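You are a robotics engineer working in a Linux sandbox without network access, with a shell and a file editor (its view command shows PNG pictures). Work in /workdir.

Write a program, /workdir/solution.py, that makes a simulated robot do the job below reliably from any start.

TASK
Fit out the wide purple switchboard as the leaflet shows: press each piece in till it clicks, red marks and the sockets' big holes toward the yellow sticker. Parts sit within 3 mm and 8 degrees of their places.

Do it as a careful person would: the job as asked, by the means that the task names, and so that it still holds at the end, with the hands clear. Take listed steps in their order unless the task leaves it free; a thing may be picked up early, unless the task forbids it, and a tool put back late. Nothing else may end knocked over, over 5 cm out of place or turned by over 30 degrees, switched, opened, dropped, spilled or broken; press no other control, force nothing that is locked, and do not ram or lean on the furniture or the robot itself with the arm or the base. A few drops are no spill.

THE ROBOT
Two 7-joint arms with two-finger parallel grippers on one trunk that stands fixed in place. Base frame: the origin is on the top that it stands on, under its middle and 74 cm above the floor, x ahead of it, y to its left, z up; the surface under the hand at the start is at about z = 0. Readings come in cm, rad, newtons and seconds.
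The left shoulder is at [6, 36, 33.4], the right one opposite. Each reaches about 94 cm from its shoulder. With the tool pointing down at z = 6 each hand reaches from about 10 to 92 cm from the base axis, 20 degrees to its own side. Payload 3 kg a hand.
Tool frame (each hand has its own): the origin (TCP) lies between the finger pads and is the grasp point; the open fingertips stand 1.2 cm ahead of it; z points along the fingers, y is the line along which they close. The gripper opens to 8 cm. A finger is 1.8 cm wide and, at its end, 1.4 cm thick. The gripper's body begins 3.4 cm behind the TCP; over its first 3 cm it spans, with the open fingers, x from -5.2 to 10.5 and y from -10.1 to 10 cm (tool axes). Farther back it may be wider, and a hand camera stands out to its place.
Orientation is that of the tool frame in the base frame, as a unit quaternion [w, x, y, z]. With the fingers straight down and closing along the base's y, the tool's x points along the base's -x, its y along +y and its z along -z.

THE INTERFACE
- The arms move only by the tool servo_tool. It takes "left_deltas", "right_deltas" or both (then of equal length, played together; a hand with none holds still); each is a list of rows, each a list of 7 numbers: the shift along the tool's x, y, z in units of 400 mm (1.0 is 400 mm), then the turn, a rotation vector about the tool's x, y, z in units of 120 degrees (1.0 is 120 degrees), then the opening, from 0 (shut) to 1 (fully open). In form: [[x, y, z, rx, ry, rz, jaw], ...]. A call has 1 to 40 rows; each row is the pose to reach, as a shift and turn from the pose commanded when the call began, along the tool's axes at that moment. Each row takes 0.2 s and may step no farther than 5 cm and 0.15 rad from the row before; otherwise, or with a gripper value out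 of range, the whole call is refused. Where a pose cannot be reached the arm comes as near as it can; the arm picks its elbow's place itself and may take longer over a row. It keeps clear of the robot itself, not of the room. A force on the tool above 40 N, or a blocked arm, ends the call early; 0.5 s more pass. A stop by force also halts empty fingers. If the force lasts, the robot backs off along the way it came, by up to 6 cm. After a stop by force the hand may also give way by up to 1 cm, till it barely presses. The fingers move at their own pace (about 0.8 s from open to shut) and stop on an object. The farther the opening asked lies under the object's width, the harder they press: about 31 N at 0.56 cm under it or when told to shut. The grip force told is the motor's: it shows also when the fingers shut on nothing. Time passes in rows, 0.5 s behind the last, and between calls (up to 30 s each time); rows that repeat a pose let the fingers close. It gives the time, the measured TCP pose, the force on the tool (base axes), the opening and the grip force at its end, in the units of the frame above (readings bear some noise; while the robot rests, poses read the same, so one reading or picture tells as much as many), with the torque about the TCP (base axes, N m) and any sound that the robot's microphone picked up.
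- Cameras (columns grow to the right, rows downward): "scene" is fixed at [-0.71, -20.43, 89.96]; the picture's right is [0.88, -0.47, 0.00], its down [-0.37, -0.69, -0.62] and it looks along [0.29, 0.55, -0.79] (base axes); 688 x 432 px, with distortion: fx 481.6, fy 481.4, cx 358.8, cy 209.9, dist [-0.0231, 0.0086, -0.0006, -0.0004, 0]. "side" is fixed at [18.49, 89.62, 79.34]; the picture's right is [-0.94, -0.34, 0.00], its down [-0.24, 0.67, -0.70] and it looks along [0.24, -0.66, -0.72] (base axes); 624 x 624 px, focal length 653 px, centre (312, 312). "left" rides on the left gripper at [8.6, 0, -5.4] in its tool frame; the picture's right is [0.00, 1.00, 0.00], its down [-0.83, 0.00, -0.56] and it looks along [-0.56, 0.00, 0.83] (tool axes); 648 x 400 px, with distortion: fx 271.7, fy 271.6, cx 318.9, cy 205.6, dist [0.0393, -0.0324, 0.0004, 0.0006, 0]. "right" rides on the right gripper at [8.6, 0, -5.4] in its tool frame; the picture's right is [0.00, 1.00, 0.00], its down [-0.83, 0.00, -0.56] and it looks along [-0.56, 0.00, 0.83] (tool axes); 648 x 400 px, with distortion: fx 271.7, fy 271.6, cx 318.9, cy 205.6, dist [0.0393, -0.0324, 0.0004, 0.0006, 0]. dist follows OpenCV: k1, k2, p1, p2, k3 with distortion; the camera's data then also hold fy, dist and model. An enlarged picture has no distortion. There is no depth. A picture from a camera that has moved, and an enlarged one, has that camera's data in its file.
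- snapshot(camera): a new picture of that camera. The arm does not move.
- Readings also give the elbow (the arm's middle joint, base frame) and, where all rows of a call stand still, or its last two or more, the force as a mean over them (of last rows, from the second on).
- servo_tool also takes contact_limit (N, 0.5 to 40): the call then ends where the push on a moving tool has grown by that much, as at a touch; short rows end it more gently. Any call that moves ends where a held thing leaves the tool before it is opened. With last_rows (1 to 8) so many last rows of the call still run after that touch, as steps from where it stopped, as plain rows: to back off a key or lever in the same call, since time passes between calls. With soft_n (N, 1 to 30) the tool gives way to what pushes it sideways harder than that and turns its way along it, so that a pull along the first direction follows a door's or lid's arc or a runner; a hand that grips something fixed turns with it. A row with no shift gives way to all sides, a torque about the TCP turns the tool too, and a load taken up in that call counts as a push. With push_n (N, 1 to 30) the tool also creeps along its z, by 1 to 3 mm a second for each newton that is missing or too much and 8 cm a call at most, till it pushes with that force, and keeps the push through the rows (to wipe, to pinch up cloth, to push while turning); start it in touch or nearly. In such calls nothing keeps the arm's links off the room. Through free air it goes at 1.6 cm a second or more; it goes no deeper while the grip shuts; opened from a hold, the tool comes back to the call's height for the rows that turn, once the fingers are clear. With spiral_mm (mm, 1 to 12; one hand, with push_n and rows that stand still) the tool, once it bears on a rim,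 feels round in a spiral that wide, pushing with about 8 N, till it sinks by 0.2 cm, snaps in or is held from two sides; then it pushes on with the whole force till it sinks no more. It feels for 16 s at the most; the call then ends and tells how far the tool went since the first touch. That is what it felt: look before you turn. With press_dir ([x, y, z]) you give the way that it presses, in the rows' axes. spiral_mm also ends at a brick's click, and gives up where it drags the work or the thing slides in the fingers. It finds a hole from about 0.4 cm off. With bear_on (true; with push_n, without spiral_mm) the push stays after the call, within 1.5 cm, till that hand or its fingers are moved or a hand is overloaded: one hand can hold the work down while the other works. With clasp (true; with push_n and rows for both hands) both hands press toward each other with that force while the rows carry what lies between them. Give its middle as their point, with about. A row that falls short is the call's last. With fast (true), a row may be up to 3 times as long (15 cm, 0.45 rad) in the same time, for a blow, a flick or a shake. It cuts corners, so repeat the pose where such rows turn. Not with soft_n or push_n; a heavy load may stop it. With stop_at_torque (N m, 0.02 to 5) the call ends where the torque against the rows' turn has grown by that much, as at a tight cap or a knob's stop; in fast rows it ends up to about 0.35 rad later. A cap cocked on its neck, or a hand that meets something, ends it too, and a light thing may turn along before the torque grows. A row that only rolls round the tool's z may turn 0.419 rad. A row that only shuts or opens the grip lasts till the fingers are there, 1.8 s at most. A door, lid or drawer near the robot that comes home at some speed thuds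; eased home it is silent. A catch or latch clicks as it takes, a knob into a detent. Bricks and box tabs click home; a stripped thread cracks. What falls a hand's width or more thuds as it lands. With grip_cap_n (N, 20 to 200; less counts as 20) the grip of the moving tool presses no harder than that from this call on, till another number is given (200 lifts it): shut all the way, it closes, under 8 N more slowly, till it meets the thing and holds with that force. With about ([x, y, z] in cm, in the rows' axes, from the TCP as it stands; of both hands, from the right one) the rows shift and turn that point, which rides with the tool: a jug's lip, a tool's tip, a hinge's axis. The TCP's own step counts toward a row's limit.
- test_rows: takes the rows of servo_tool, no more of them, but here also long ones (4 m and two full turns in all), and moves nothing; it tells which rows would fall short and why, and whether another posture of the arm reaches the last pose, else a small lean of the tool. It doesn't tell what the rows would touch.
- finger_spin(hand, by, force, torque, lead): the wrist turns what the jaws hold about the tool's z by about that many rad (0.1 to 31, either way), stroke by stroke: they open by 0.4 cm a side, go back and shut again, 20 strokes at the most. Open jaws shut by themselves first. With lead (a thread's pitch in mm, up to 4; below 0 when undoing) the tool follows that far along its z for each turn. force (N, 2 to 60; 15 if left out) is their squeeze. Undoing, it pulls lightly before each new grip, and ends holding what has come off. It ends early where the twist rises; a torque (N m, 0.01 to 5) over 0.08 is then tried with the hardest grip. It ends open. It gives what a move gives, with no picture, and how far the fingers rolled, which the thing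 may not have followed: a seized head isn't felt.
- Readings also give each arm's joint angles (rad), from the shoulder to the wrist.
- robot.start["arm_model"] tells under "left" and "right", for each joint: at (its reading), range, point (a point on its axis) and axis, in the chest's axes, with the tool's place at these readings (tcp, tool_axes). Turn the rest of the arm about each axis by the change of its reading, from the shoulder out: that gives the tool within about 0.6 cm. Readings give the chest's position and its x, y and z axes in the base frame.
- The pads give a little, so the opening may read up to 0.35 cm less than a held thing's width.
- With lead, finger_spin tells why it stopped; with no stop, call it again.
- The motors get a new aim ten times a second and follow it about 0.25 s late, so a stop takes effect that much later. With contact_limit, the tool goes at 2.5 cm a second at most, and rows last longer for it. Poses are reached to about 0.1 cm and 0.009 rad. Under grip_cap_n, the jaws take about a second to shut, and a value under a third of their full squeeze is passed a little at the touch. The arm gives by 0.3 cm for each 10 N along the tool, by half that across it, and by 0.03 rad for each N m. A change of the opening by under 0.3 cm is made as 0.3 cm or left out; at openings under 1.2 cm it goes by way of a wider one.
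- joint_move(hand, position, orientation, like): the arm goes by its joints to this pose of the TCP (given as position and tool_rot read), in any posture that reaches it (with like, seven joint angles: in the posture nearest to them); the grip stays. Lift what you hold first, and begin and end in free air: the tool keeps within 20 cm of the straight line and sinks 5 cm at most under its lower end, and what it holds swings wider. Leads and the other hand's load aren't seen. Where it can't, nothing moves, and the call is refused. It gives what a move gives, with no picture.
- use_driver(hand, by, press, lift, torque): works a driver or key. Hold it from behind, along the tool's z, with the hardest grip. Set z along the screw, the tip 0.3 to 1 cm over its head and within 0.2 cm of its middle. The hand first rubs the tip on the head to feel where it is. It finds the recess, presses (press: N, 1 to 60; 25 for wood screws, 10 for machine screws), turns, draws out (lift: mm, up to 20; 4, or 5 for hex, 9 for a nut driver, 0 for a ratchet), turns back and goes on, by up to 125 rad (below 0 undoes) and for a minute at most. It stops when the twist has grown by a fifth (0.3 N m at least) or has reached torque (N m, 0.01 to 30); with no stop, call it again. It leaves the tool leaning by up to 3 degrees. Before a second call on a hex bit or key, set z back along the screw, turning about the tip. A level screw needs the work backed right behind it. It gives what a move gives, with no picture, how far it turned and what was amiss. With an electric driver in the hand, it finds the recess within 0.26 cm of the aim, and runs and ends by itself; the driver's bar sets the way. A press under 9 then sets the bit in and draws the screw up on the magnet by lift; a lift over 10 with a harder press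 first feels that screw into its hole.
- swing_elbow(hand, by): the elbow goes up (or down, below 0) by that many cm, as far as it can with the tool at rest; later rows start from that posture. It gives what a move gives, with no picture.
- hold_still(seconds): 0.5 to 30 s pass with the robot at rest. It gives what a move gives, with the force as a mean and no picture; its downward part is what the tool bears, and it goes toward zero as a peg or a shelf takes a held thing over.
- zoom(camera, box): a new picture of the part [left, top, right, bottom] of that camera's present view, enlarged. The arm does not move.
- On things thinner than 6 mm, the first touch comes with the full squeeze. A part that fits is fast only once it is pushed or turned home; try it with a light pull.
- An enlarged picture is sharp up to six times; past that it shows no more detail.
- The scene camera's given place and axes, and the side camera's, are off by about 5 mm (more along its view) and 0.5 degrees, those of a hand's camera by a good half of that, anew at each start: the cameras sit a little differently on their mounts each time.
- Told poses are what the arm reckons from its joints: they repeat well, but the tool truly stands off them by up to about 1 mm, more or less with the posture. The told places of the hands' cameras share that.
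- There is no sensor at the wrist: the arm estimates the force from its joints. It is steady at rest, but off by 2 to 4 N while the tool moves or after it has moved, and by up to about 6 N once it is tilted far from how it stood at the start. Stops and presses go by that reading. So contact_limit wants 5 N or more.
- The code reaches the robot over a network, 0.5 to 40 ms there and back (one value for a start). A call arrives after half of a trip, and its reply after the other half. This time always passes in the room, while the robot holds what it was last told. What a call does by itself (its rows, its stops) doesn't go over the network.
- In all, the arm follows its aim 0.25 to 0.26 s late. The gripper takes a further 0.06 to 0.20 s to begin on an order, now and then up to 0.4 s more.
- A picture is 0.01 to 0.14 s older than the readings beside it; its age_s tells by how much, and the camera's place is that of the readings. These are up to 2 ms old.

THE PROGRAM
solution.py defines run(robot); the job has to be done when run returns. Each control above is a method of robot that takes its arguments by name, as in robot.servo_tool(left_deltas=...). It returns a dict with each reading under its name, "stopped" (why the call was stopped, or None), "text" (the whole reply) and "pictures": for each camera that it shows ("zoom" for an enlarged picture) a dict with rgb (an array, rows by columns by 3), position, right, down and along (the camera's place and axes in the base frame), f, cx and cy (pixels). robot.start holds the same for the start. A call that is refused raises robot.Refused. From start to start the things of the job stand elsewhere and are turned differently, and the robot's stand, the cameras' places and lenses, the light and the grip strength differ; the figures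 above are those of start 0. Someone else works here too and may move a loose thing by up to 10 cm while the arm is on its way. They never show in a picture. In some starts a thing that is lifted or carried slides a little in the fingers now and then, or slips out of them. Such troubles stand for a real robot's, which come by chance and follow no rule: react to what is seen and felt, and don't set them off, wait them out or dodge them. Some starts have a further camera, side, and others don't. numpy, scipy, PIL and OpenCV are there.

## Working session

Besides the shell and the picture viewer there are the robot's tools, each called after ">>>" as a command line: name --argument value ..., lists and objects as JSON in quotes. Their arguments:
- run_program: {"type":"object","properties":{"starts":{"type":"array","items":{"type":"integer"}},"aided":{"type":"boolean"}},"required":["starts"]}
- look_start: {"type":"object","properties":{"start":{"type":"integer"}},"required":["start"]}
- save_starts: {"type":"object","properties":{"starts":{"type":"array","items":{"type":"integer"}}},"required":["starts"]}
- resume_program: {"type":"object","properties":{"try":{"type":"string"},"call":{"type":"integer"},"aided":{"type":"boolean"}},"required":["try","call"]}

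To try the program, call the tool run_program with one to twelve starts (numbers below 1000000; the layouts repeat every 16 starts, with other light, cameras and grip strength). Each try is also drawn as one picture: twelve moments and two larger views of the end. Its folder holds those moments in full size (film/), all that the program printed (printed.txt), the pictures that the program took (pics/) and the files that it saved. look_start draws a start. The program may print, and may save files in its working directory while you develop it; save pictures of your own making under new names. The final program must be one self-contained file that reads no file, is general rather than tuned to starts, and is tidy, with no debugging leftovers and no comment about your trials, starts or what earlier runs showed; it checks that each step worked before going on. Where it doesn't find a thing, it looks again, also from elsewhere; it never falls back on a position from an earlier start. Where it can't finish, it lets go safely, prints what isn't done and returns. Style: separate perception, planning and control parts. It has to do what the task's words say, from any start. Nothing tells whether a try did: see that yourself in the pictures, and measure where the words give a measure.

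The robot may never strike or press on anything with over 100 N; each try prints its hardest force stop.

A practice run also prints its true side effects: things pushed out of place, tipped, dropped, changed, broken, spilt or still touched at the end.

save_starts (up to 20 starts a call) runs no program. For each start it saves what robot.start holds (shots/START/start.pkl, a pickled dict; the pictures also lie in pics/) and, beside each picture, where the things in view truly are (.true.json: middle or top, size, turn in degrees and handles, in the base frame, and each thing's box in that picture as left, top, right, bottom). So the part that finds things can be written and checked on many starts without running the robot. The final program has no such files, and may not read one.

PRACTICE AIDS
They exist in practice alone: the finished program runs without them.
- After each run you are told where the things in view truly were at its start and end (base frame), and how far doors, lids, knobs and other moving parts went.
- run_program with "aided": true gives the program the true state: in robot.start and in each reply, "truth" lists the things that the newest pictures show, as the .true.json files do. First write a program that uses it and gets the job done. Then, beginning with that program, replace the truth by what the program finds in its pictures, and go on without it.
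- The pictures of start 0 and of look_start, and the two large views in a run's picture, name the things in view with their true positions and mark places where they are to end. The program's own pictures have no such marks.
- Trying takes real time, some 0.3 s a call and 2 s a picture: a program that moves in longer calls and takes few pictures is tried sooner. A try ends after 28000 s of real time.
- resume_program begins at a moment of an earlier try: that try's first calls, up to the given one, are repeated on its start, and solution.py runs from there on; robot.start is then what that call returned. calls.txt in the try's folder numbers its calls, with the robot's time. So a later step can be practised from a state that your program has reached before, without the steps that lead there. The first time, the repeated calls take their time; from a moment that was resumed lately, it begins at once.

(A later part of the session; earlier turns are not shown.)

```bash
mkdir -p /workdir/dev; cd /workdir; cat > dev/base.py <<'E'
import numpy as np, cv2, time, pickle
from scipy.spatial.transform import Rotation as Rot
np.set_printoptions(precision=3,suppress=True,linewidth=160)
def R_of(q): return Rot.from_quat([q[1],q[2],q[3],q[0]]).as_matrix()
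def Rz(a): return Rot.from_euler('z',a,degrees=True).as_matrix()
def Ry(a): return Rot.from_euler('y',a,degrees=True).as_matrix()
def Rx(a): return Rot.from_euler('x',a,degrees=True).as_matrix()
def down(yaw,pitch=0):
    return Rz(yaw)@Ry(pitch)@np.diag([-1.,1,-1])
class X:
    def __init__(s,robot):
        s.robot=robot; s.r=robot.start; s.jaw={h:min(1,s.r[h+'_opening']/8) for h in('left','right')}; s.log={}
    def pose(s,h): return np.array(s.r[h+'_position']),R_of(s.r[h+'_tool_rot'])
    def show(s,h,tag=''):
        r=s.r
        extra=[l for l in r['text'].split('\n') if not l.startswith(('left','right','chest','time'))]
        print(tag,h,'t',r['time'],r[h+'_position'],r[h+'_tool_rot'],'F',r[h+'_wrist_force'],'T',r[h+'_wrist_torque'],'open',r[h+'_opening'],r[h+'_gripper_force'],'q',r[h+'_joint angles'],r['stopped'],extra)
    def move(s,h,p=None,R=None,jaw=None,step=3.,hold=2,**kw):
        p0,R0=s.pose(h); p=p0 if p is None else np.array(p,float); R=R0 if R is None else R
        if jaw is not None: s.jaw[h]=jaw
        d=R0.T@(p-p0); rv=Rot.from_matrix(R0.T@R).as_rotvec()
        n=int(max(np.linalg.norm(d)/step,np.linalg.norm(rv)/.13))+1
        rows=[[*(d*min(k,n)/n/40),*(rv*min(k,n)/n/np.radians(120)),s.jaw[h]] for k in range(1,n+1+hold)]
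        s.r=s.robot.servo_tool(**{h+'_deltas':[[float(v) for v in x] for x in rows]},**kw)
        s.show(h,'move' if np.linalg.norm(s.pose(h)[0]-p)<.3 else 'SHORT')
        return s.r
    def keep(s,name,p,h):
        cv2.imwrite(name+'.png',p['rgb'][...,::-1])
        d={k:v for k,v in p.items() if k!='rgb'}
        d['poses']={h:s.pose(h) for h in('left','right')}; d['cam']=h
        s.log[name]=d; pickle.dump(s.log,open('log.pkl','wb'))
    def snap(s,c,name):
        r=s.robot.snapshot(camera=c); s.keep(name,r['pictures'][c],c); return r['pictures'][c]
    def zoom(s,c,box,name):
        r=s.robot.zoom(camera=c,box=[int(v) for v in box]); s.keep(name,r['pictures']['zoom'],c); return r['pictures']['zoom']
    def zoom_at(s,c,P,size,name):
        if c in('left','right'):
            p,R=s.pose(c); C=p+R@[8.6,0,-5.4]; M=np.array([[0,1,0],[-.8274,0,-.5616],[-.5616,0,.8274]])@R.T; f,cx,cy,W,H=271.7,318.9,205.6,648,400
        else:
            q=s.robot.start['pictures'][c]; C=q['position']; M=np.array([q['right'],q['down'],q['along']]); f,cx,cy=q['f'],q['cx'],q['cy']; H,W=q['rgb'].shape[:2]
        v=M@(np.array(P)-C); u=f*v[0]/v[2]+cx; w=f*v[1]/v[2]+cy; hh=f*size/2/v[2]; hw=hh*W/H
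        return s.zoom(c,[max(0,u-hw),max(0,w-hh),min(W,u+hw),min(H,w+hh)],name)
    def lookpose(s,P,yaw,elev,dist):
        # camera looks at P from elevation elev
        R=down(yaw,elev-55.83)
        along=R@[-.5616,0,.8274]
        return np.array(P)-along*dist-R@[8.6,0,-5.4],R
E
cat dev/base.py > solution.py; cat >> solution.py <<'E'
def run(robot):
    x=X(robot)
    x.move('right',[40,-20,30],down(0))
    x.move('left',[40,42,30],down(0))
    # board from above
    B=[37.7,25.7,5]
    for i,(yaw,el,d) in enumerate([(0,85,24),(0,60,24),(-90,75,26),(80,70,26)]):
        p,R=x.lookpose(B,yaw,el,d); x.move('left',p,R); x.r=robot.hold_still(seconds=.5)
        x.snap('left',f'b{i}'); x.zoom_at('left',B,22,f'bz{i}')
        if i==0:
            for j,(dx,dy) in enumerate([(-4,-7),(-4,7),(4,-7),(4,7)]):
                x.zoom_at('left',[B[0]+dx,B[1]+dy,5],10,f'bq{j}')
    x.move('left',[40,42,25],down(0))
    for name,P,yaw in [('sw',[47.3,49.3,1.5],-7),('bl',[59,53.4,1.5],-23)]:
        for i,(el,d) in enumerate([(88,16),(56,16)]):
            p,R=x.lookpose(P,yaw+90*(name=='bl')*-1,el,d); x.move('left',p,R); x.r=robot.hold_still(seconds=.5)
            x.zoom_at('left',P,7.5,f'{name}{i}')
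    x.move('left',[40,55,28],down(0))
    for name,P,yaw in [('so',[25.5,2.1,1.5],50),('fh',[45.2,-4.4,1.5],20),('fr',[10.4,9.7,2.5],147),('fu',[23.3,11,2],105),('ne',[21.4,17.1,1.5],142),('kn',[21.8,25.5,1.5],131)]:
        for i,(el,d) in enumerate([(88,17),(56,17)]):
            p,R=x.lookpose(P,yaw,el,d); x.move('right',p,R); x.r=robot.hold_still(seconds=.5)
            x.zoom_at('right',P,8,f'{name}{i}')
E
```

```text
(no output)
```

>>> run_program --starts '[0]'

```text
start 0: the program ran to its end; ended at 82 s after 72 calls; force stops 0; side effects: none; picture: runs/004_start0/film.png
truly, at the start (base frame, cm): wide purple switchboard middle [37.7, 25.7, 2.5], turned -93.0 degrees; clip-in switch middle [21.5, 39.4, 1.1], turned 59.0 degrees; clip-in switch middle [47.3, 49.3, 1.1], turned -97.0 degrees; clip-in switch middle [23.5, 32.2, 1.1], turned 116.0 degrees; clip-in switch middle [15.0, 25.2, 1.1], turned -74.0 degrees; clip-in switch middle [34.8, 48.4, 1.1], turned -159.0 degrees; clip-in blank middle [59.0, 53.4, 0.9], turned -113.0 degrees; neon indicator middle [21.4, 17.1, 1.1], turned 142.0 degrees; clip-in socket middle [25.5, 2.1, 0.8], turned 50.0 degrees; clip-in socket middle [36.7, 4.8, 0.8], turned 32.0 degrees; fan regulator middle [10.4, 9.7, 2.0], turned 147.0 degrees; fuse holder middle [45.2, -4.4, 0.9], turned 110.0 degrees; regulator knob middle [21.8, 25.5, 0.9], turned -139.0 degrees; blue fuse middle [23.3, 11.0, 1.4], turned -75.0 degrees; switchboard leaflet middle [61.9, 24.5, 13.3], turned -90.0 degrees; yellow lamp dome middle [44.0, -15.0, 2.9], turned -90.0 degrees
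truly, at the end (base frame, cm): wide purple switchboard middle [37.7, 25.7, 2.5], turned -93.0 degrees; clip-in switch middle [21.5, 39.4, 1.1], turned 59.0 degrees; clip-in switch middle [47.3, 49.3, 1.1], turned -97.0 degrees; clip-in switch middle [23.5, 32.2, 1.1], turned 116.0 degrees; clip-in switch middle [15.0, 25.2, 1.1], turned -74.0 degrees; clip-in switch middle [34.8, 48.4, 1.1], turned -159.0 degrees; clip-in blank middle [59.0, 53.4, 0.9], turned -113.0 degrees; neon indicator middle [21.4, 17.1, 1.1], turned 142.0 degrees; clip-in socket middle [25.5, 2.1, 0.8], turned 50.0 degrees; clip-in socket middle [36.7, 4.8, 0.8], turned 32.0 degrees; fan regulator middle [10.4, 9.7, 2.0], turned 147.0 degrees; fuse holder middle [45.2, -4.4, 0.9], turned 110.0 degrees; regulator knob middle [21.8, 25.5, 0.9], turned -139.0 degrees; blue fuse middle [23.3, 11.0, 1.4], turned -75.0 degrees; long side middle [50.0, 66.0, 2.0], turned -2.0 degrees; long side middle [50.0, 72.5, 2.0], turned 2.0 degrees
09, 0.09, -0.03] open 8.0 0.0 q [-0.717, 0.459, 0.38, 2.175, -0.33, 0.559, -2.073] None []
move left t 43.7 [40.01, 54.95, 28.03] [0.0, -0.002, 1.0, -0.004] F [1.1, 0.7, -0.8] T [0.19, 0.2, -0.08] open 8.0 0.0 q [-0.834, -0.438, 0.321, 2.641, 0.176, 0.93, -0.646] None []
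move right t 47.0 [27.94, 5.03, 9.29] [-0.252, -0.406, 0.871, -0.116] F [0.5, 0.5, 0.8] T [0.24, -0.24, -0.1] open 8.0 0.1 q [0.888, 0.456, 0.161, 2.084, 0.031, 1.162, 0.159] None []
move right t 50.0 [24.87, 1.42, 10.19] [-0.002, -0.423, 0.906, -0.002] F [0.4, -0.2, 0.6] T [0.09, 0.02, -0.04] open 8.0 0.0 q [0.927, 0.117, 0.168, 2.662, -0.058, 0.372, 0.272] None []
move right t 53.7 [48.8, -3.1, 9.35] [-0.27, -0.166, 0.947, -0.045] F [-0.1, -0.3, -1.2] T [0.03, -0.21, -0.15] open 8.0 0.0 q [0.639, 0.618, -0.035, 1.789, 0.166, 1.279, 0.166] None []
move right t 56.6 [44.36, -4.73, 10.2] [-0.005, -0.175, 0.984, -0.002] F [-0.3, -0.7, 0.7] T [0.37, -0.01, 0.03] open 8.0 0.0 q [0.759, 0.271, -0.072, 2.409, 0.045, 0.473, 0.298] None []
move right t 63.4 [7.21, 11.85, 10.32] [0.078, 0.92, -0.274, 0.268] F [1.6, -0.2, 3.3] T [0.56, 0.19, -0.07] open 8.0 0.0 q [0.698, 0.703, 1.044, 2.136, -1.018, 1.368, -0.192] None []
move right t 66.7 [11.22, 9.21, 11.14] [0.002, 0.96, -0.281, 0.0] F [-1.9, -0.1, 0.5] T [-0.01, -0.43, -0.08] open 8.0 0.0 q [0.031, 0.789, 1.328, 2.452, -1.134, 0.862, -0.353] None []
SHORT right t 69.2 [17.17, 12.11, 10.47] [0.094, 0.876, -0.459, 0.118] F [-2.2, -0.7, 0.5] T [0.22, -0.38, 0.01] open 8.0 0.2 q [0.286, 0.773, 1.148, 2.161, -0.953, 1.185, -0.14] None []
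move right t 71.9 [23.5, 10.04, 10.71] [0.002, 0.793, -0.609, 0.005] F [-1.5, -1.8, 0.9] T [0.21, -0.26, -0.16] open 8.0 0.1 q [-0.038, 0.716, 1.192, 2.339, -1.023, 0.808, 0.066] None []
SHORT right t 74.3 [21.0, 14.68, 10.07] [0.045, 0.869, -0.474, 0.132] F [-1.0, -1.0, 1.6] T [0.4, -0.36, -0.05] open 8.0 0.1 q [0.318, 0.773, 1.082, 2.1, -1.04, 1.136, -0.117] None []
move right t 77.0 [22.1, 16.59, 10.1] [0.002, 0.945, -0.326, 0.002] F [-0.3, -1.1, -0.7] T [0.31, -0.24, -0.03] open 8.0 0.0 q [0.138, 0.895, 1.166, 2.131, -1.098, 0.942, -0.513] None []
SHORT right t 78.9 [21.49, 19.19, 9.95] [0.028, 0.937, -0.344, 0.057] F [-0.8, -1.2, 2.5] T [0.22, -0.23, 0.07] open 8.0 0.1 q [0.307, 0.894, 1.103, 1.998, -1.075, 1.072, -0.45] None []
move right t 81.3 [22.38, 24.88, 10.1] [0.003, 0.911, -0.412, 0.004] F [-1.4, -2.4, -0.9] T [0.38, -0.32, 0.01] open 8.0 0.1 q [0.38, 0.997, 1.079, 1.824, -1.051, 1.033, -0.384] None []
```

```bash
cd /workdir/runs/004_start0; cut -c1-220 printed.txt | head -14; cat > /workdir/dev/mont.py <<'E'
import cv2,numpy as np,sys
out=sys.argv[1]; n=int(sys.argv[2]); fs=sys.argv[3:]
ims=[cv2.imread(f) for f in fs]
for f,i in zip(fs,ims): cv2.putText(i,f.split('/')[-1][:-4],(4,16),0,.55,(0,255,255),1)
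H=max(i.shape[0] for i in ims); W=max(i.shape[1] for i in ims)
ims=[cv2.copyMakeBorder(i,0,H-i.shape[0],0,W-i.shape[1],0) for i in ims]
while len(ims)%n: ims.append(np.zeros_like(ims[0]))
M=np.vstack([np.hstack(ims[k:k+n]) for k in range(0,len(ims),n)])
if M.shape[1]>1500: M=cv2.resize(M,None,fx=1500/M.shape[1],fy=1500/M.shape[1],interpolation=cv2.INTER_AREA)
cv2.imwrite(out,M)
E
python3 /workdir/dev/mont.py /tmp/a.png 2 b0.png bz0.png b1.png bz2.png bq0.png bq3.png;  python3 /workdir/dev/mont.py /tmp/b.png 2 sw0.png sw1.png so0.png so1.png fr0.png fr1.png;  python3 /workdir/dev/mont.py /tmp/c.png 2 fh0.png fh1.png fu0.png fu1.png kn0.png kn1.png
```

```text
move right t 3.2 [40.01, -20.06, 30.02] [0.0, 0.0, 1.0, 0.0] F [-1.4, 0.4, -0.4] T [0.14, -0.35, 0.08] open 8.0 0.0 q [0.567, -0.499, -0.126, 2.653, -0.072, 0.986, 0.496] None []
move left t 4.9 [40.0, 42.0, 30.02] [0.0, 0.0, 1.0, 0.0] F [1.3, 1.3, 0.5] T [-0.21, 0.34, 0.05] open 8.0 0.0 q [-0.26, -0.607, 0.084, 2.735, 0.056, 1.014, -0.22] None []
move left t 7.2 [40.52, 25.69, 19.98] [-0.251, -0.001, 0.968, 0.001] F [1.0, 0.6, 0.8] T [-0.16, 0.28, 0.09] open 8.0 0.0 q [-0.105, -0.065, 0.339, 2.473, 0.14, 1.23, 0.15] None []
move left t 10.0 [33.91, 25.71, 19.8] [-0.038, -0.002, 0.999, -0.001] F [2.0, 0.6, 0.7] T [0.09, 0.39, -0.07] open 8.0 0.1 q [0.026, -0.557, 0.375, 2.951, 0.309, 0.812, 0.12] None []
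move left t 14.6 [37.66, 26.02, 22.22] [-0.116, 0.699, 0.696, 0.119] F [-0.3, 0.0, 0.9] T [-0.11, 0.24, -0.09] open 8.0 0.2 q [0.14, -0.436, 0.312, 2.803, -0.227, 0.904, -1.005] None []
move left t 21.2 [37.37, 23.85, 22.09] [-0.095, -0.638, 0.76, -0.078] F [2.0, 1.9, 0.0] T [-0.34, 0.38, 0.06] open 8.0 0.2 q [-0.15, -0.534, 0.473, 2.861, 0.656, 0.859, 1.203] None []
move left t 25.3 [39.94, 42.07, 24.95] [0.003, 0.001, 1.0, -0.001] F [1.9, -0.3, -0.2] T [0.04, 0.24, 0.07] open 8.0 0.0 q [-0.232, -0.524, 0.059, 2.819, 0.044, 0.841, -0.211] None []
move left t 27.8 [51.08, 48.84, 8.3] [-0.278, 0.059, 0.959, 0.016] F [1.0, -0.4, 0.4] T [-0.05, 0.3, 0.02] open 8.0 0.0 q [-0.29, 0.471, 0.075, 2.084, -0.232, 1.138, -0.178] None []
move left t 30.7 [46.96, 49.31, 9.36] [-0.004, 0.06, 0.998, 0.0] F [3.2, 0.7, -0.5] T [0.12, 0.39, 0.01] open 8.0 0.1 q [-0.44, 0.166, 0.115, 2.621, -0.058, 0.363, -0.393] None []
move left t 35.7 [57.53, 49.91, 8.39] [-0.15, 0.799, 0.534, 0.232] F [-1.2, 1.4, 1.5] T [-0.29, 0.1, -0.07] open 8.0 0.1 q [-0.176, 0.384, -0.072, 2.307, -1.365, 0.421, -0.932] None []
move left t 38.6 [59.13, 53.7, 9.29] [-0.003, 0.837, 0.548, 0.002] F [0.6, 0.1, -1.1] T [0.09, 0.09, -0.03] open 8.0 0.0 q [-0.717, 0.459, 0.38, 2.175, -0.33, 0.559, -2.073] None []
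move left t 43.7 [40.01, 54.95, 28.03] [0.0, -0.002, 1.0, -0.004] F [1.1, 0.7, -0.8] T [0.19, 0.2, -0.08] open 8.0 0.0 q [-0.834, -0.438, 0.321, 2.641, 0.176, 0.93, -0.646] None []
move right t 47.0 [27.94, 5.03, 9.29] [-0.252, -0.406, 0.871, -0.116] F [0.5, 0.5, 0.8] T [0.24, -0.24, -0.1] open 8.0 0.1 q [0.888, 0.456, 0.161, 2.084, 0.031, 1.162, 0.159] None []
move right t 50.0 [24.87, 1.42, 10.19] [-0.002, -0.423, 0.906, -0.002] F [0.4, -0.2, 0.6] T [0.09, 0.02, -0.04] open 8.0 0.0 q [0.927, 0.117, 0.168, 2.662, -0.058, 0.372, 0.272] None []
```

View /tmp/a.png

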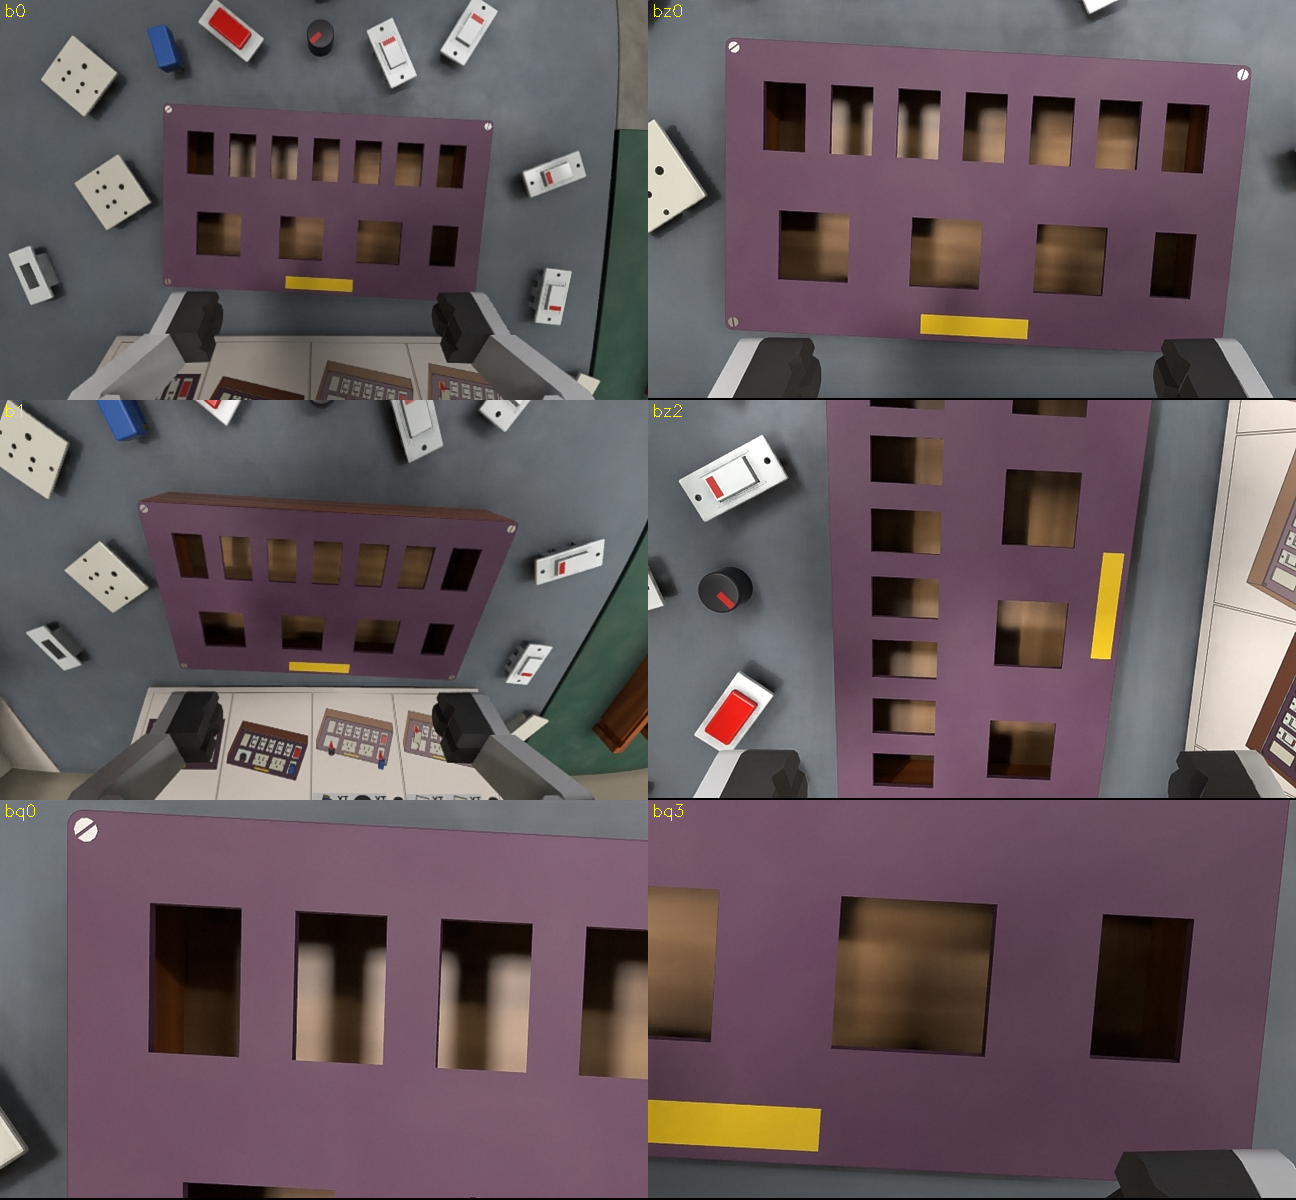

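View /tmp/b.png

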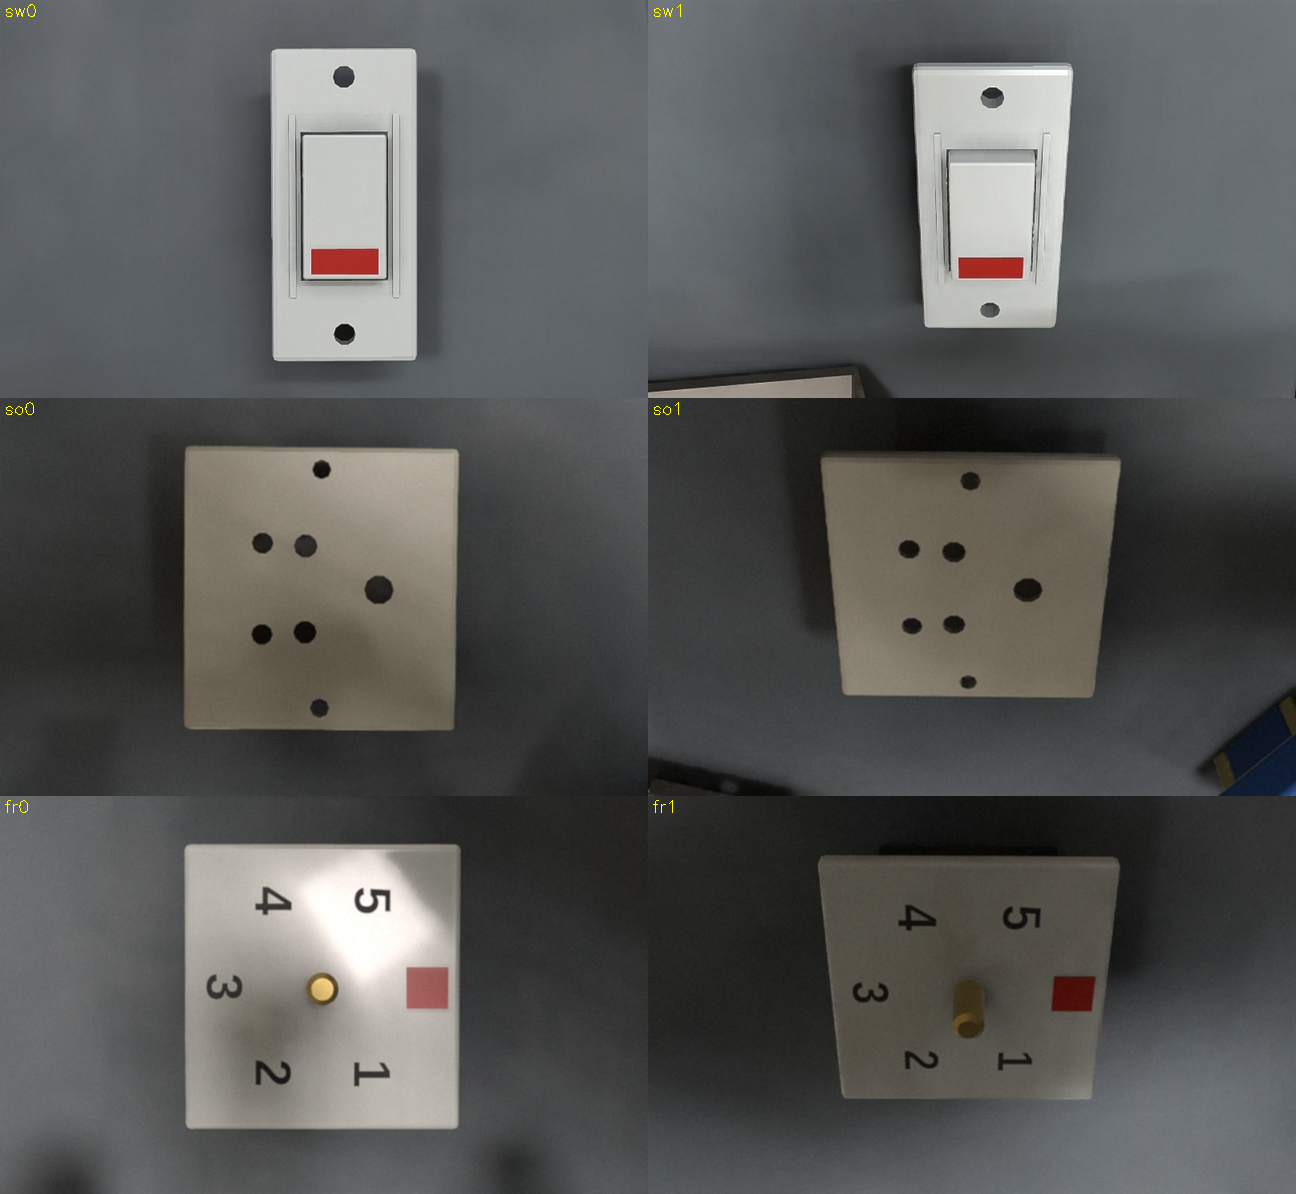

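View /tmp/c.png

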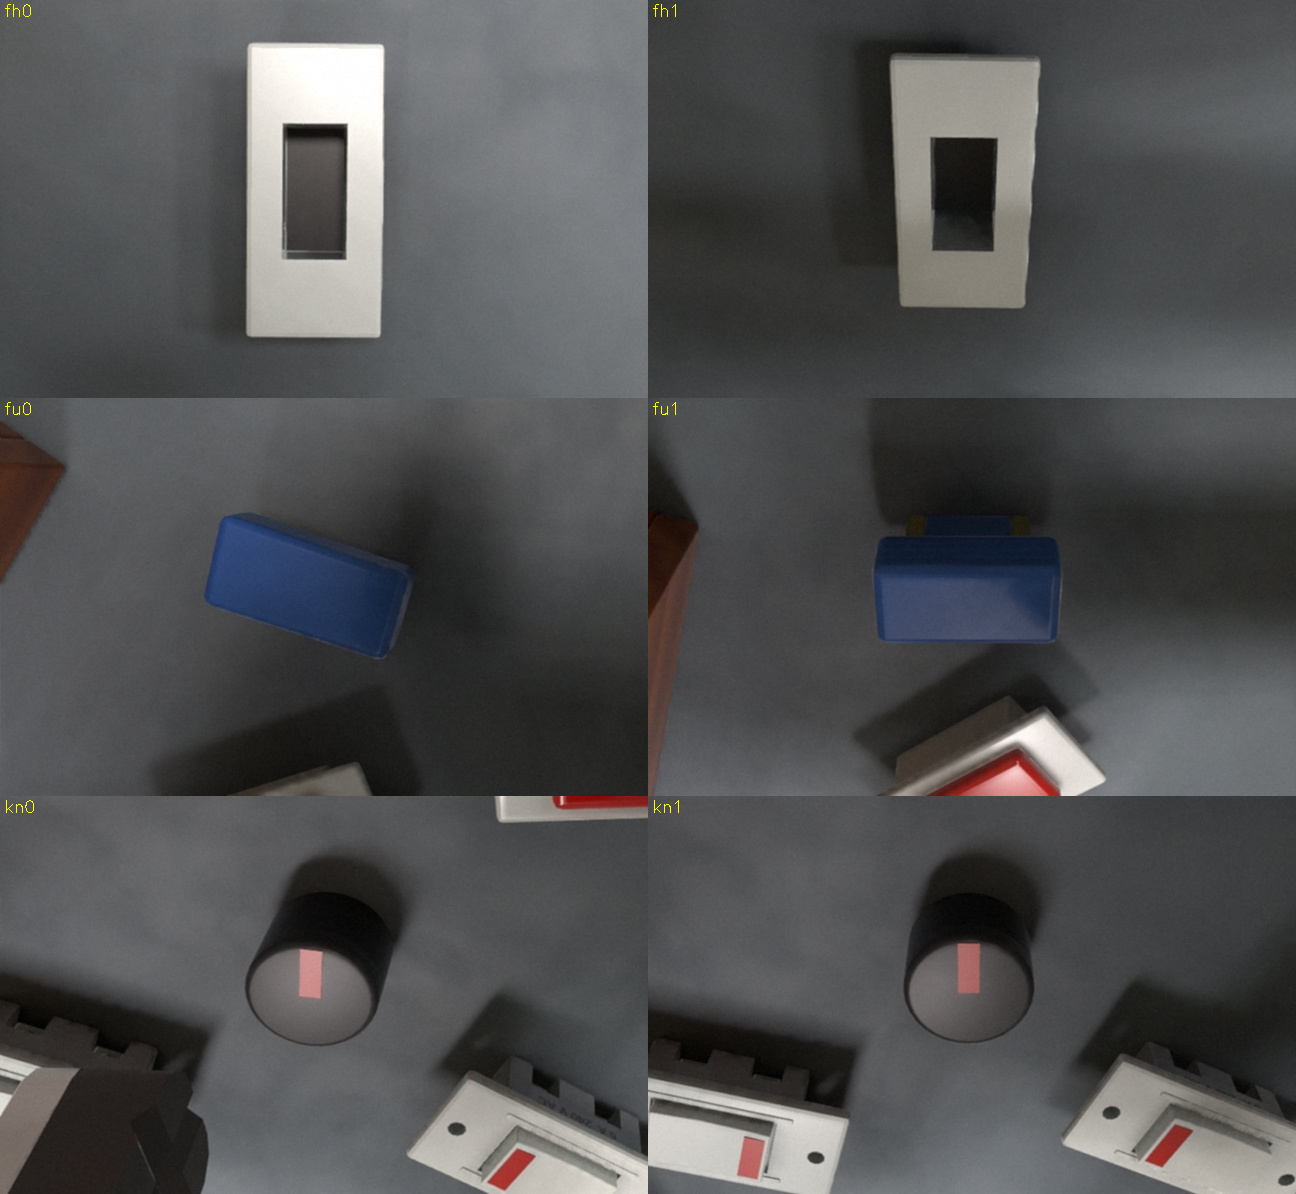

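```bash
cd /workdir; cat dev/base.py > solution.py; cat >> solution.py <<'E'
def run(robot):
    x=X(robot)
    S=np.array([38,0,22.])
    def wrap(a): return (a+90)%180-90
    def inspect(h,o,name,P,yaw,zt,sgn):
        x.move(h,[P[0],P[1],14],down(yaw),jaw=.9 if name in('sw','bl','so','fr','fh','ne') else .7)
        x.move(h,[P[0],P[1],zt],down(yaw),step=2)
        x.move(h,jaw=0,hold=1)
        x.zoom_at(h,[P[0],P[1],zt-.5],6,name+'_grip')
        x.move(h,[P[0],P[1],14],down(yaw))
        x.zoom_at(h,[P[0],P[1],13.3],6,name+'_held')
        x.move(h,S,down(0)); x.r=robot.hold_still(seconds=.5); x.zoom_at(o,S-[0,0,.8],5.5,name+'_a')
        x.move(h,S,down(90*sgn)); x.r=robot.hold_still(seconds=.5); x.zoom_at(o,S-[0,0,.8],5.5,name+'_b')
        x.move(h,S,Rx(55*sgn)@down(0)); x.r=robot.hold_still(seconds=.5); x.zoom_at(o,S,7,name+'_c')
        x.move(h,[P[0],P[1],14],down(yaw))
        x.move(h,[P[0],P[1],zt+.05],down(yaw),step=2)
        x.move(h,jaw=.9,hold=1)
        x.move(h,[P[0],P[1],14],down(yaw))
    x.move('right',[40,-10,28],down(0))
    x.move('left',[40,42,30],down(0))
    p,R=x.lookpose(S-[0,0,1],-90,0,26); x.move('left',p,R)
    x.move('right',S,down(90)); x.r=robot.hold_still(seconds=.5); x.zoom_at('left',S+[0,0,2],10,'fing_open'); x.snap('left','hand_b')
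    x.move('right',jaw=0); x.zoom_at('left',S,5,'fing_shut')
    x.move('right',S,down(0)); x.r=robot.hold_still(seconds=.5); x.zoom_at('left',S,5,'fing_side'); x.snap('left','hand_a')
    x.snap('right','own_shut'); x.zoom_at('right',S,5,'own_shutz')
    for name,P,yaw,zt in [('so',[25.5,2.1],50,2.0),('fh',[45.2,-4.4],-70,2.1),('fr',[10.4,9.7],57,3.1),('fu',[23.3,11],15,2.7),('ne',[21.4,17.1],52,2.1),('kn',[21.8,25.5],41,1.8)]:
        if name=='kn': continue
        inspect('right','left',name,P,yaw,zt,1)
    x.move('left',[40,42,30],down(0))
    x.move('right',[40,-25,30],down(0))
    p,R=x.lookpose(S-[0,0,1],90,0,26); x.move('right',p,R)
    for name,P,yaw,zt in [('sw',[34.8,48.4],21,2.1),('kn',[21.8,25.5],-49,1.8)]:
        inspect('left','right',name,P,yaw,zt,-1)
E
```

```text
(no output)
```

>>> run_program --starts '[0]'

```text
start 0: the program crashed; ended at 218 s after 138 calls; force stops 0; side effects: none; picture: runs/005_start0/film.png
truly, at the start (base frame, cm): wide purple switchboard middle [37.7, 25.7, 2.5], turned -93.0 degrees; clip-in switch middle [21.5, 39.4, 1.1], turned 59.0 degrees; clip-in switch middle [47.3, 49.3, 1.1], turned -97.0 degrees; clip-in switch middle [23.5, 32.2, 1.1], turned 116.0 degrees; clip-in switch middle [15.0, 25.2, 1.1], turned -74.0 degrees; clip-in switch middle [34.8, 48.4, 1.1], turned -159.0 degrees; clip-in blank middle [59.0, 53.4, 0.9], turned -113.0 degrees; neon indicator middle [21.4, 17.1, 1.1], turned 142.0 degrees; clip-in socket middle [25.5, 2.1, 0.8], turned 50.0 degrees; clip-in socket middle [36.7, 4.8, 0.8], turned 32.0 degrees; fan regulator middle [10.4, 9.7, 2.0], turned 147.0 degrees; fuse holder middle [45.2, -4.4, 0.9], turned 110.0 degrees; regulator knob middle [21.8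, 25.5, 0.9], turned -139.0 degrees; blue fuse middle [23.3, 11.0, 1.4], turned -75.0 degrees; switchboard leaflet middle [61.9, 24.5, 13.3], turned -90.0 degrees; yellow lamp dome middle [44.0, -15.0, 2.9], turned -90.0 degrees
truly, at the end (base frame, cm): wide purple switchboard middle [37.7, 25.7, 2.5], turned -93.0 degrees; clip-in switch middle [21.5, 39.4, 1.1], turned 59.0 degrees; clip-in switch middle [47.3, 49.3, 1.1], turned -97.0 degrees; clip-in switch middle [23.5, 32.2, 1.1], turned 116.0 degrees; clip-in switch middle [15.0, 25.2, 1.1], turned -74.0 degrees; clip-in switch middle [34.8, 48.3, 1.1], turned -159.0 degrees; clip-in blank middle [59.0, 53.4, 0.9], turned -113.0 degrees; neon indicator middle [21.5, 17.2, 1.1], turned 142.0 degrees; clip-in socket middle [25.4, 2.0, 0.8], turned 50.0 degrees; clip-in socket middle [36.7, 4.8, 0.8], turned 32.0 degrees; fan regulator middle [10.3, 9.7, 2.0], turned 147.0 degrees; fuse holder middle [45.4, -4.3, 0.9], turned 110.0 degrees; regulator knob middle [21.8, 25.5, 0.9], turned -139.0 degrees; blue fuse middle [23.3, 11.2, 1.4], turned -75.0 degrees; red lamp dome middle [35.5, -15.0, 2.9], turned -90.0 degrees; yellow lamp dome middle [44.0, -15.0, 2.9], turned -90.0 degrees
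309, 0.14, 2.815, -1.115, 0.047, 0.812] None ['hardest press of base, trunk or arm so far: 31 N', 'stops so far: 1']
move left t 213.3 [34.72, 48.43, 14.04] [0.001, -0.181, 0.984, -0.001] F [1.1, -0.1, -1.1] T [-0.02, 0.24, -0.19] open 7.22 0.0 q [-1.108, -0.398, 0.878, 2.965, 0.639, 0.527, -0.48] None ['hardest press of base, trunk or arm so far: 31 N', 'stops so far: 1']
SHORT left t 214.8 [31.34, 42.29, 14.01] [0.001, -0.018, 1.0, 0.001] F [0.4, 2.4, 0.5] T [-0.15, 0.23, 0.0] open 5.62 0.0 q [-1.206, -1.349, 1.443, 3.033, 1.422, 1.361, -1.059] None ['hardest press of base, trunk or arm so far: 31 N', 'stops so far: 1']
SHORT left t 215.5 [31.34, 42.3, 14.01] [0.001, -0.018, 1.0, 0.001] F [0.8, 2.3, 0.5] T [-0.15, 0.26, 0.0] open 5.62 0.0 q [-1.208, -1.349, 1.443, 3.033, 1.421, 1.361, -1.059] None ['hardest press of base, trunk or arm so far: 31 N', 'stops so far: 1']
move left t 217.0 [31.34, 42.3, 14.0] [0.001, -0.018, 1.0, 0.001] F [0.7, 2.4, 0.4] T [-0.17, 0.26, 0.0] open 0.0 24.3 q [-1.208, -1.349, 1.445, 3.033, 1.421, 1.361, -1.059] None ['hardest press of base, trunk or arm so far: 31 N', 'stops so far: 1']
SHORT left t 217.8 [31.34, 42.3, 14.0] [0.001, -0.018, 1.0, 0.001] F [0.6, 2.4, 0.5] T [-0.16, 0.25, 0.01] open 0.0 24.3 q [-1.208, -1.349, 1.445, 3.033, 1.421, 1.361, -1.059] None ['hardest press of base, trunk or arm so far: 31 N', 'stops so far: 1']
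Traceback (most recent call last):
  File "solution.py", line 80, in run
    inspect('left','right',name,P,yaw,zt,-1)
    ~~~~~~~^^^^^^^^^^^^^^^^^^^^^^^^^^^^^^^^^
  File "solution.py", line 58, in inspect
    x.zoom_at(h,[P[0],P[1],13.3],6,name+'_held')
    ~~~~~~~~~^^^^^^^^^^^^^^^^^^^^^^^^^^^^^^^^^^^
  File "solution.py", line 42, in zoom_at
    return s.zoom(c,[max(0,u-hw),max(0,w-hh),min(W,u+hw),min(H,w+hh)],name)
           ~~~~~~^^^^^^^^^^^^^^^^^^^^^^^^^^^^^^^^^^^^^^^^^^^^^^^^^^^^^^^^^^
  File "solution.py", line 35, in zoom
    r=s.robot.zoom(camera=c,box=[int(v) for v in box]); s.keep(name,r['pictures']['zoom'],c); return r['pictures']['zoom']
Refused: -441 is not a number from 0 to 648
```

```bash
cd /workdir/runs/005_start0; grep -n -E "SHORT|stops so far: 1" printed.txt | cut -c1-330 | head -24; grep -n "open [0-5]\.[0-9]* [1-9]" printed.txt | cut -c1-170 | awk 'NR%7==3'; M="python3 /workdir/dev/mont.py"; $M /tmp/a.png 2 hand_a.png hand_b.png fing_open.png fing_shut.png fing_side.png own_shutz.png;  $M /tmp/b.png 3 so_a.png so_b.png so_c.png fr_a.png fr_b.png fr_c.png fh_a.png fh_b.png fh_c.png fu_a.png fu_b.png fu_c.png;  $M /tmp/c.png 3 sw_a.png sw_b.png sw_c.png ne_a.png ne_b.png ne_c.png so_held.png fr_held.png fh_held.png fu_held.png ne_held.png sw_held.png
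```

```text
26:SHORT right t 76.3 [45.36, -4.31, 2.47] [-0.001, 0.574, 0.819, 0.002] F [-3.0, -2.0, 9.3] T [0.2, -0.21, 0.2] open 5.74 30.5 q [0.953, 0.511, -0.223, 2.33, 0.353, 0.325, 1.646] None []
28:SHORT right t 79.5 [45.07, -4.46, 13.67] [0.0, 0.574, 0.819, 0.001] F [-0.4, -0.6, -1.5] T [0.2, -0.23, -0.03] open 7.24 0.2 q [1.07, 0.213, -0.377, 2.393, 0.15, 0.555, 1.796] None []
37:SHORT right t 108.5 [10.36, 9.71, 3.62] [0.0, -0.478, 0.878, -0.001] F [0.2, -3.9, 13.7] T [0.21, -0.23, 0.08] open 5.5 29.7 q [1.168, 0.407, 0.243, 2.489, -0.367, 0.274, 0.749] None []
39:SHORT right t 112.2 [10.43, 9.56, 13.49] [-0.002, -0.479, 0.878, -0.002] F [-0.9, -0.6, -2.1] T [0.19, -0.14, 0.04] open 7.19 0.1 q [1.026, 0.115, 0.435, 2.538, -0.098, 0.506, 0.546] None []
64:SHORT right t 180.8 [38.32, -18.0, 25.71] [0.294, -0.556, 0.721, 0.291] F [-0.5, -1.6, -0.3] T [0.39, -0.02, 0.22] open 7.18 0.2 q [1.255, -1.04, -1.311, 2.995, -0.438, 0.365, -0.869] stopped in row 14 (right hand): the arm was blocked (forearm on something outside); the commanded pose is now the measured one ['the right fore
65:move left t 182.9 [34.76, 48.32, 13.98] [0.001, -0.182, 0.983, 0.0] F [0.4, 0.4, 1.0] T [0.07, 0.13, 0.12] open 7.2 0.0 q [-0.435, -0.291, 0.037, 2.998, 0.024, 0.433, -0.056] None ['hardest press of base, trunk or arm so far: 31 N', 'stops so far: 1']
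66:move left t 185.0 [34.81, 48.46, 2.1] [-0.001, -0.182, 0.983, 0.0] F [1.1, 0.6, 1.1] T [-0.08, 0.15, 0.15] open 7.2 0.0 q [-0.41, 0.274, -0.01, 2.922, -0.049, -0.052, -0.005] None ['hardest press of base, trunk or arm so far: 31 N', 'stops so far: 1']
67:move left t 186.6 [34.81, 48.47, 2.11] [-0.001, -0.182, 0.983, 0.0] F [1.2, 0.5, 1.2] T [-0.08, 0.16, 0.15] open 5.72 30.4 q [-0.41, 0.272, -0.01, 2.922, -0.049, -0.052, -0.007] None ['hardest press of base, trunk or arm so far: 31 N', 'stops so far: 1']
68:move left t 188.3 [34.8, 48.42, 14.03] [-0.001, -0.182, 0.983, 0.0] F [-0.4, 0.6, -1.2] T [-0.09, 0.03, -0.15] open 5.72 31.0 q [-0.443, -0.29, 0.047, 2.995, 0.031, 0.438, -0.061] None ['hardest press of base, trunk or arm so far: 31 N', 'stops so far: 1']
69:move left t 192.7 [37.99, -0.04, 21.98] [-0.001, -0.002, 1.0, -0.001] F [0.3, 1.4, -0.6] T [-0.27, 0.27, -0.02] open 5.72 30.6 q [-0.375, -0.091, 1.222, 2.424, 0.129, 0.752, 0.752] None ['hardest press of base, trunk or arm so far: 31 N', 'stops so far: 1']
70:move left t 197.3 [38.05, -0.04, 22.06] [0.002, 0.71, 0.705, 0.001] F [0.9, 0.8, -0.5] T [-0.2, 0.23, -0.01] open 5.72 30.0 q [-0.192, -0.066, 1.037, 2.428, 0.082, 0.745, -0.792] None ['hardest press of base, trunk or arm so far: 31 N', 'stops so far: 1']
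71:move left t 202.3 [38.03, 0.05, 22.04] [-0.001, -0.003, 0.888, -0.46] F [2.4, 1.0, -1.2] T [-0.17, 0.02, -0.28] open 5.72 31.4 q [-0.173, -0.145, 0.881, 2.618, 1.777, 0.771, -0.771] None ['hardest press of base, trunk or arm so far: 31 N', 'stops so far: 1']
72:move left t 207.6 [34.9, 48.4, 13.95] [0.0, -0.18, 0.984, 0.0] F [0.3, -0.1, -0.5] T [-0.08, 0.03, -0.13] open 5.72 30.9 q [-0.984, -0.347, 0.724, 2.972, 0.504, 0.489, -0.382] None ['hardest press of base, trunk or arm so far: 31 N', 'stops so far: 1']
73:move left t 209.9 [34.86, 48.34, 2.13] [0.0, -0.18, 0.984, -0.001] F [0.4, 0.2, 0.7] T [0.0, 0.05, 0.17] open 5.72 30.4 q [-0.81, 0.309, 0.141, 2.815, -1.117, 0.047, 0.805] None ['hardest press of base, trunk or arm so far: 31 N', 'stops so far: 1']
74:move left t 211.0 [34.86, 48.33, 2.12] [0.0, -0.185, 0.983, -0.001] F [0.5, 0.5, 0.3] T [-0.04, 0.06, 0.14] open 7.22 0.0 q [-0.808, 0.309, 0.14, 2.815, -1.115, 0.047, 0.812] None ['hardest press of base, trunk or arm so far: 31 N', 'stops so far: 1']
75:move left t 213.3 [34.72, 48.43, 14.04] [0.001, -0.181, 0.984, -0.001] F [1.1, -0.1, -1.1] T [-0.02, 0.24, -0.19] open 7.22 0.0 q [-1.108, -0.398, 0.878, 2.965, 0.639, 0.527, -0.48] None ['hardest press of base, trunk or arm so far: 31 N', 'stops so far: 1']
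76:SHORT left t 214.8 [31.34, 42.29, 14.01] [0.001, -0.018, 1.0, 0.001] F [0.4, 2.4, 0.5] T [-0.15, 0.23, 0.0] open 5.62 0.0 q [-1.206, -1.349, 1.443, 3.033, 1.422, 1.361, -1.059] None ['hardest press of base, trunk or arm so far: 31 N', 'stops so far: 1']
77:SHORT left t 215.5 [31.34, 42.3, 14.01] [0.001, -0.018, 1.0, 0.001] F [0.8, 2.3, 0.5] T [-0.15, 0.26, 0.0] open 5.62 0.0 q [-1.208, -1.349, 1.443, 3.033, 1.421, 1.361, -1.059] None ['hardest press of base, trunk or arm so far: 31 N', 'stops so far: 1']
78:move left t 217.0 [31.34, 42.3, 14.0] [0.001, -0.018, 1.0, 0.001] F [0.7, 2.4, 0.4] T [-0.17, 0.26, 0.0] open 0.0 24.3 q [-1.208, -1.349, 1.445, 3.033, 1.421, 1.361, -1.059] None ['hardest press of base, trunk or arm so far: 31 N', 'stops so far: 1']
79:SHORT left t 217.8 [31.34, 42.3, 14.0] [0.001, -0.018, 1.0, 0.001] F [0.6, 2.4, 0.5] T [-0.16, 0.25, 0.01] open 0.0 24.3 q [-1.208, -1.349, 1.445, 3.033, 1.421, 1.361, -1.059] None ['hardest press of base, trunk or arm so far: 31 N', 'stops so far: 1']
9:move right t 25.2 [25.5, 2.18, 1.98] [-0.001, -0.423, 0.906, 0.003] F [-1.5, -1.8, 0.3] T [0.43, -0.42, 0.05] open 5.32 30.6 q [1.007, 0.401, 0.065, 2.585, -0.112, 0.15
20:move right t 55.8 [45.23, -4.42, 2.12] [0.001, 0.571, 0.821, 0.001] F [-1.2, -2.2, 1.0] T [0.2, -0.36, -0.1] open 5.76 30.9 q [0.808, 0.506, -0.105, 2.34, 0.169, 0.3, 
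31:move right t 88.2 [10.4, 9.67, 3.17] [0.002, -0.478, 0.878, 0.0] F [-0.8, -2.1, 0.7] T [0.31, -0.22, 0.06] open 5.52 31.1 q [1.201, 0.419, 0.211, 2.489, -0.351, 0.257,
42:move right t 117.7 [23.21, 11.05, 2.74] [0.0, -0.132, 0.991, 0.003] F [-0.6, -2.2, 0.1] T [0.26, -0.16, -0.03] open 1.72 31.3 q [1.021, 0.489, 0.161, 2.354, -0.246, 0.
53:move right t 145.9 [21.38, 17.11, 2.04] [-0.001, -0.441, 0.898, 0.0] F [-0.6, -0.3, 0.1] T [-0.08, -0.12, 0.2] open 2.59 30.7 q [1.117, 0.595, 0.15, 2.164, -0.211, 0.3
67:move left t 186.6 [34.81, 48.47, 2.11] [-0.001, -0.182, 0.983, 0.0] F [1.2, 0.5, 1.2] T [-0.08, 0.16, 0.15] open 5.72 30.4 q [-0.41, 0.272, -0.01, 2.922, -0.049, -0.05
78:move left t 217.0 [31.34, 42.3, 14.0] [0.001, -0.018, 1.0, 0.001] F [0.7, 2.4, 0.4] T [-0.17, 0.26, 0.0] open 0.0 24.3 q [-1.208, -1.349, 1.445, 3.033, 1.421, 1.361, -
```

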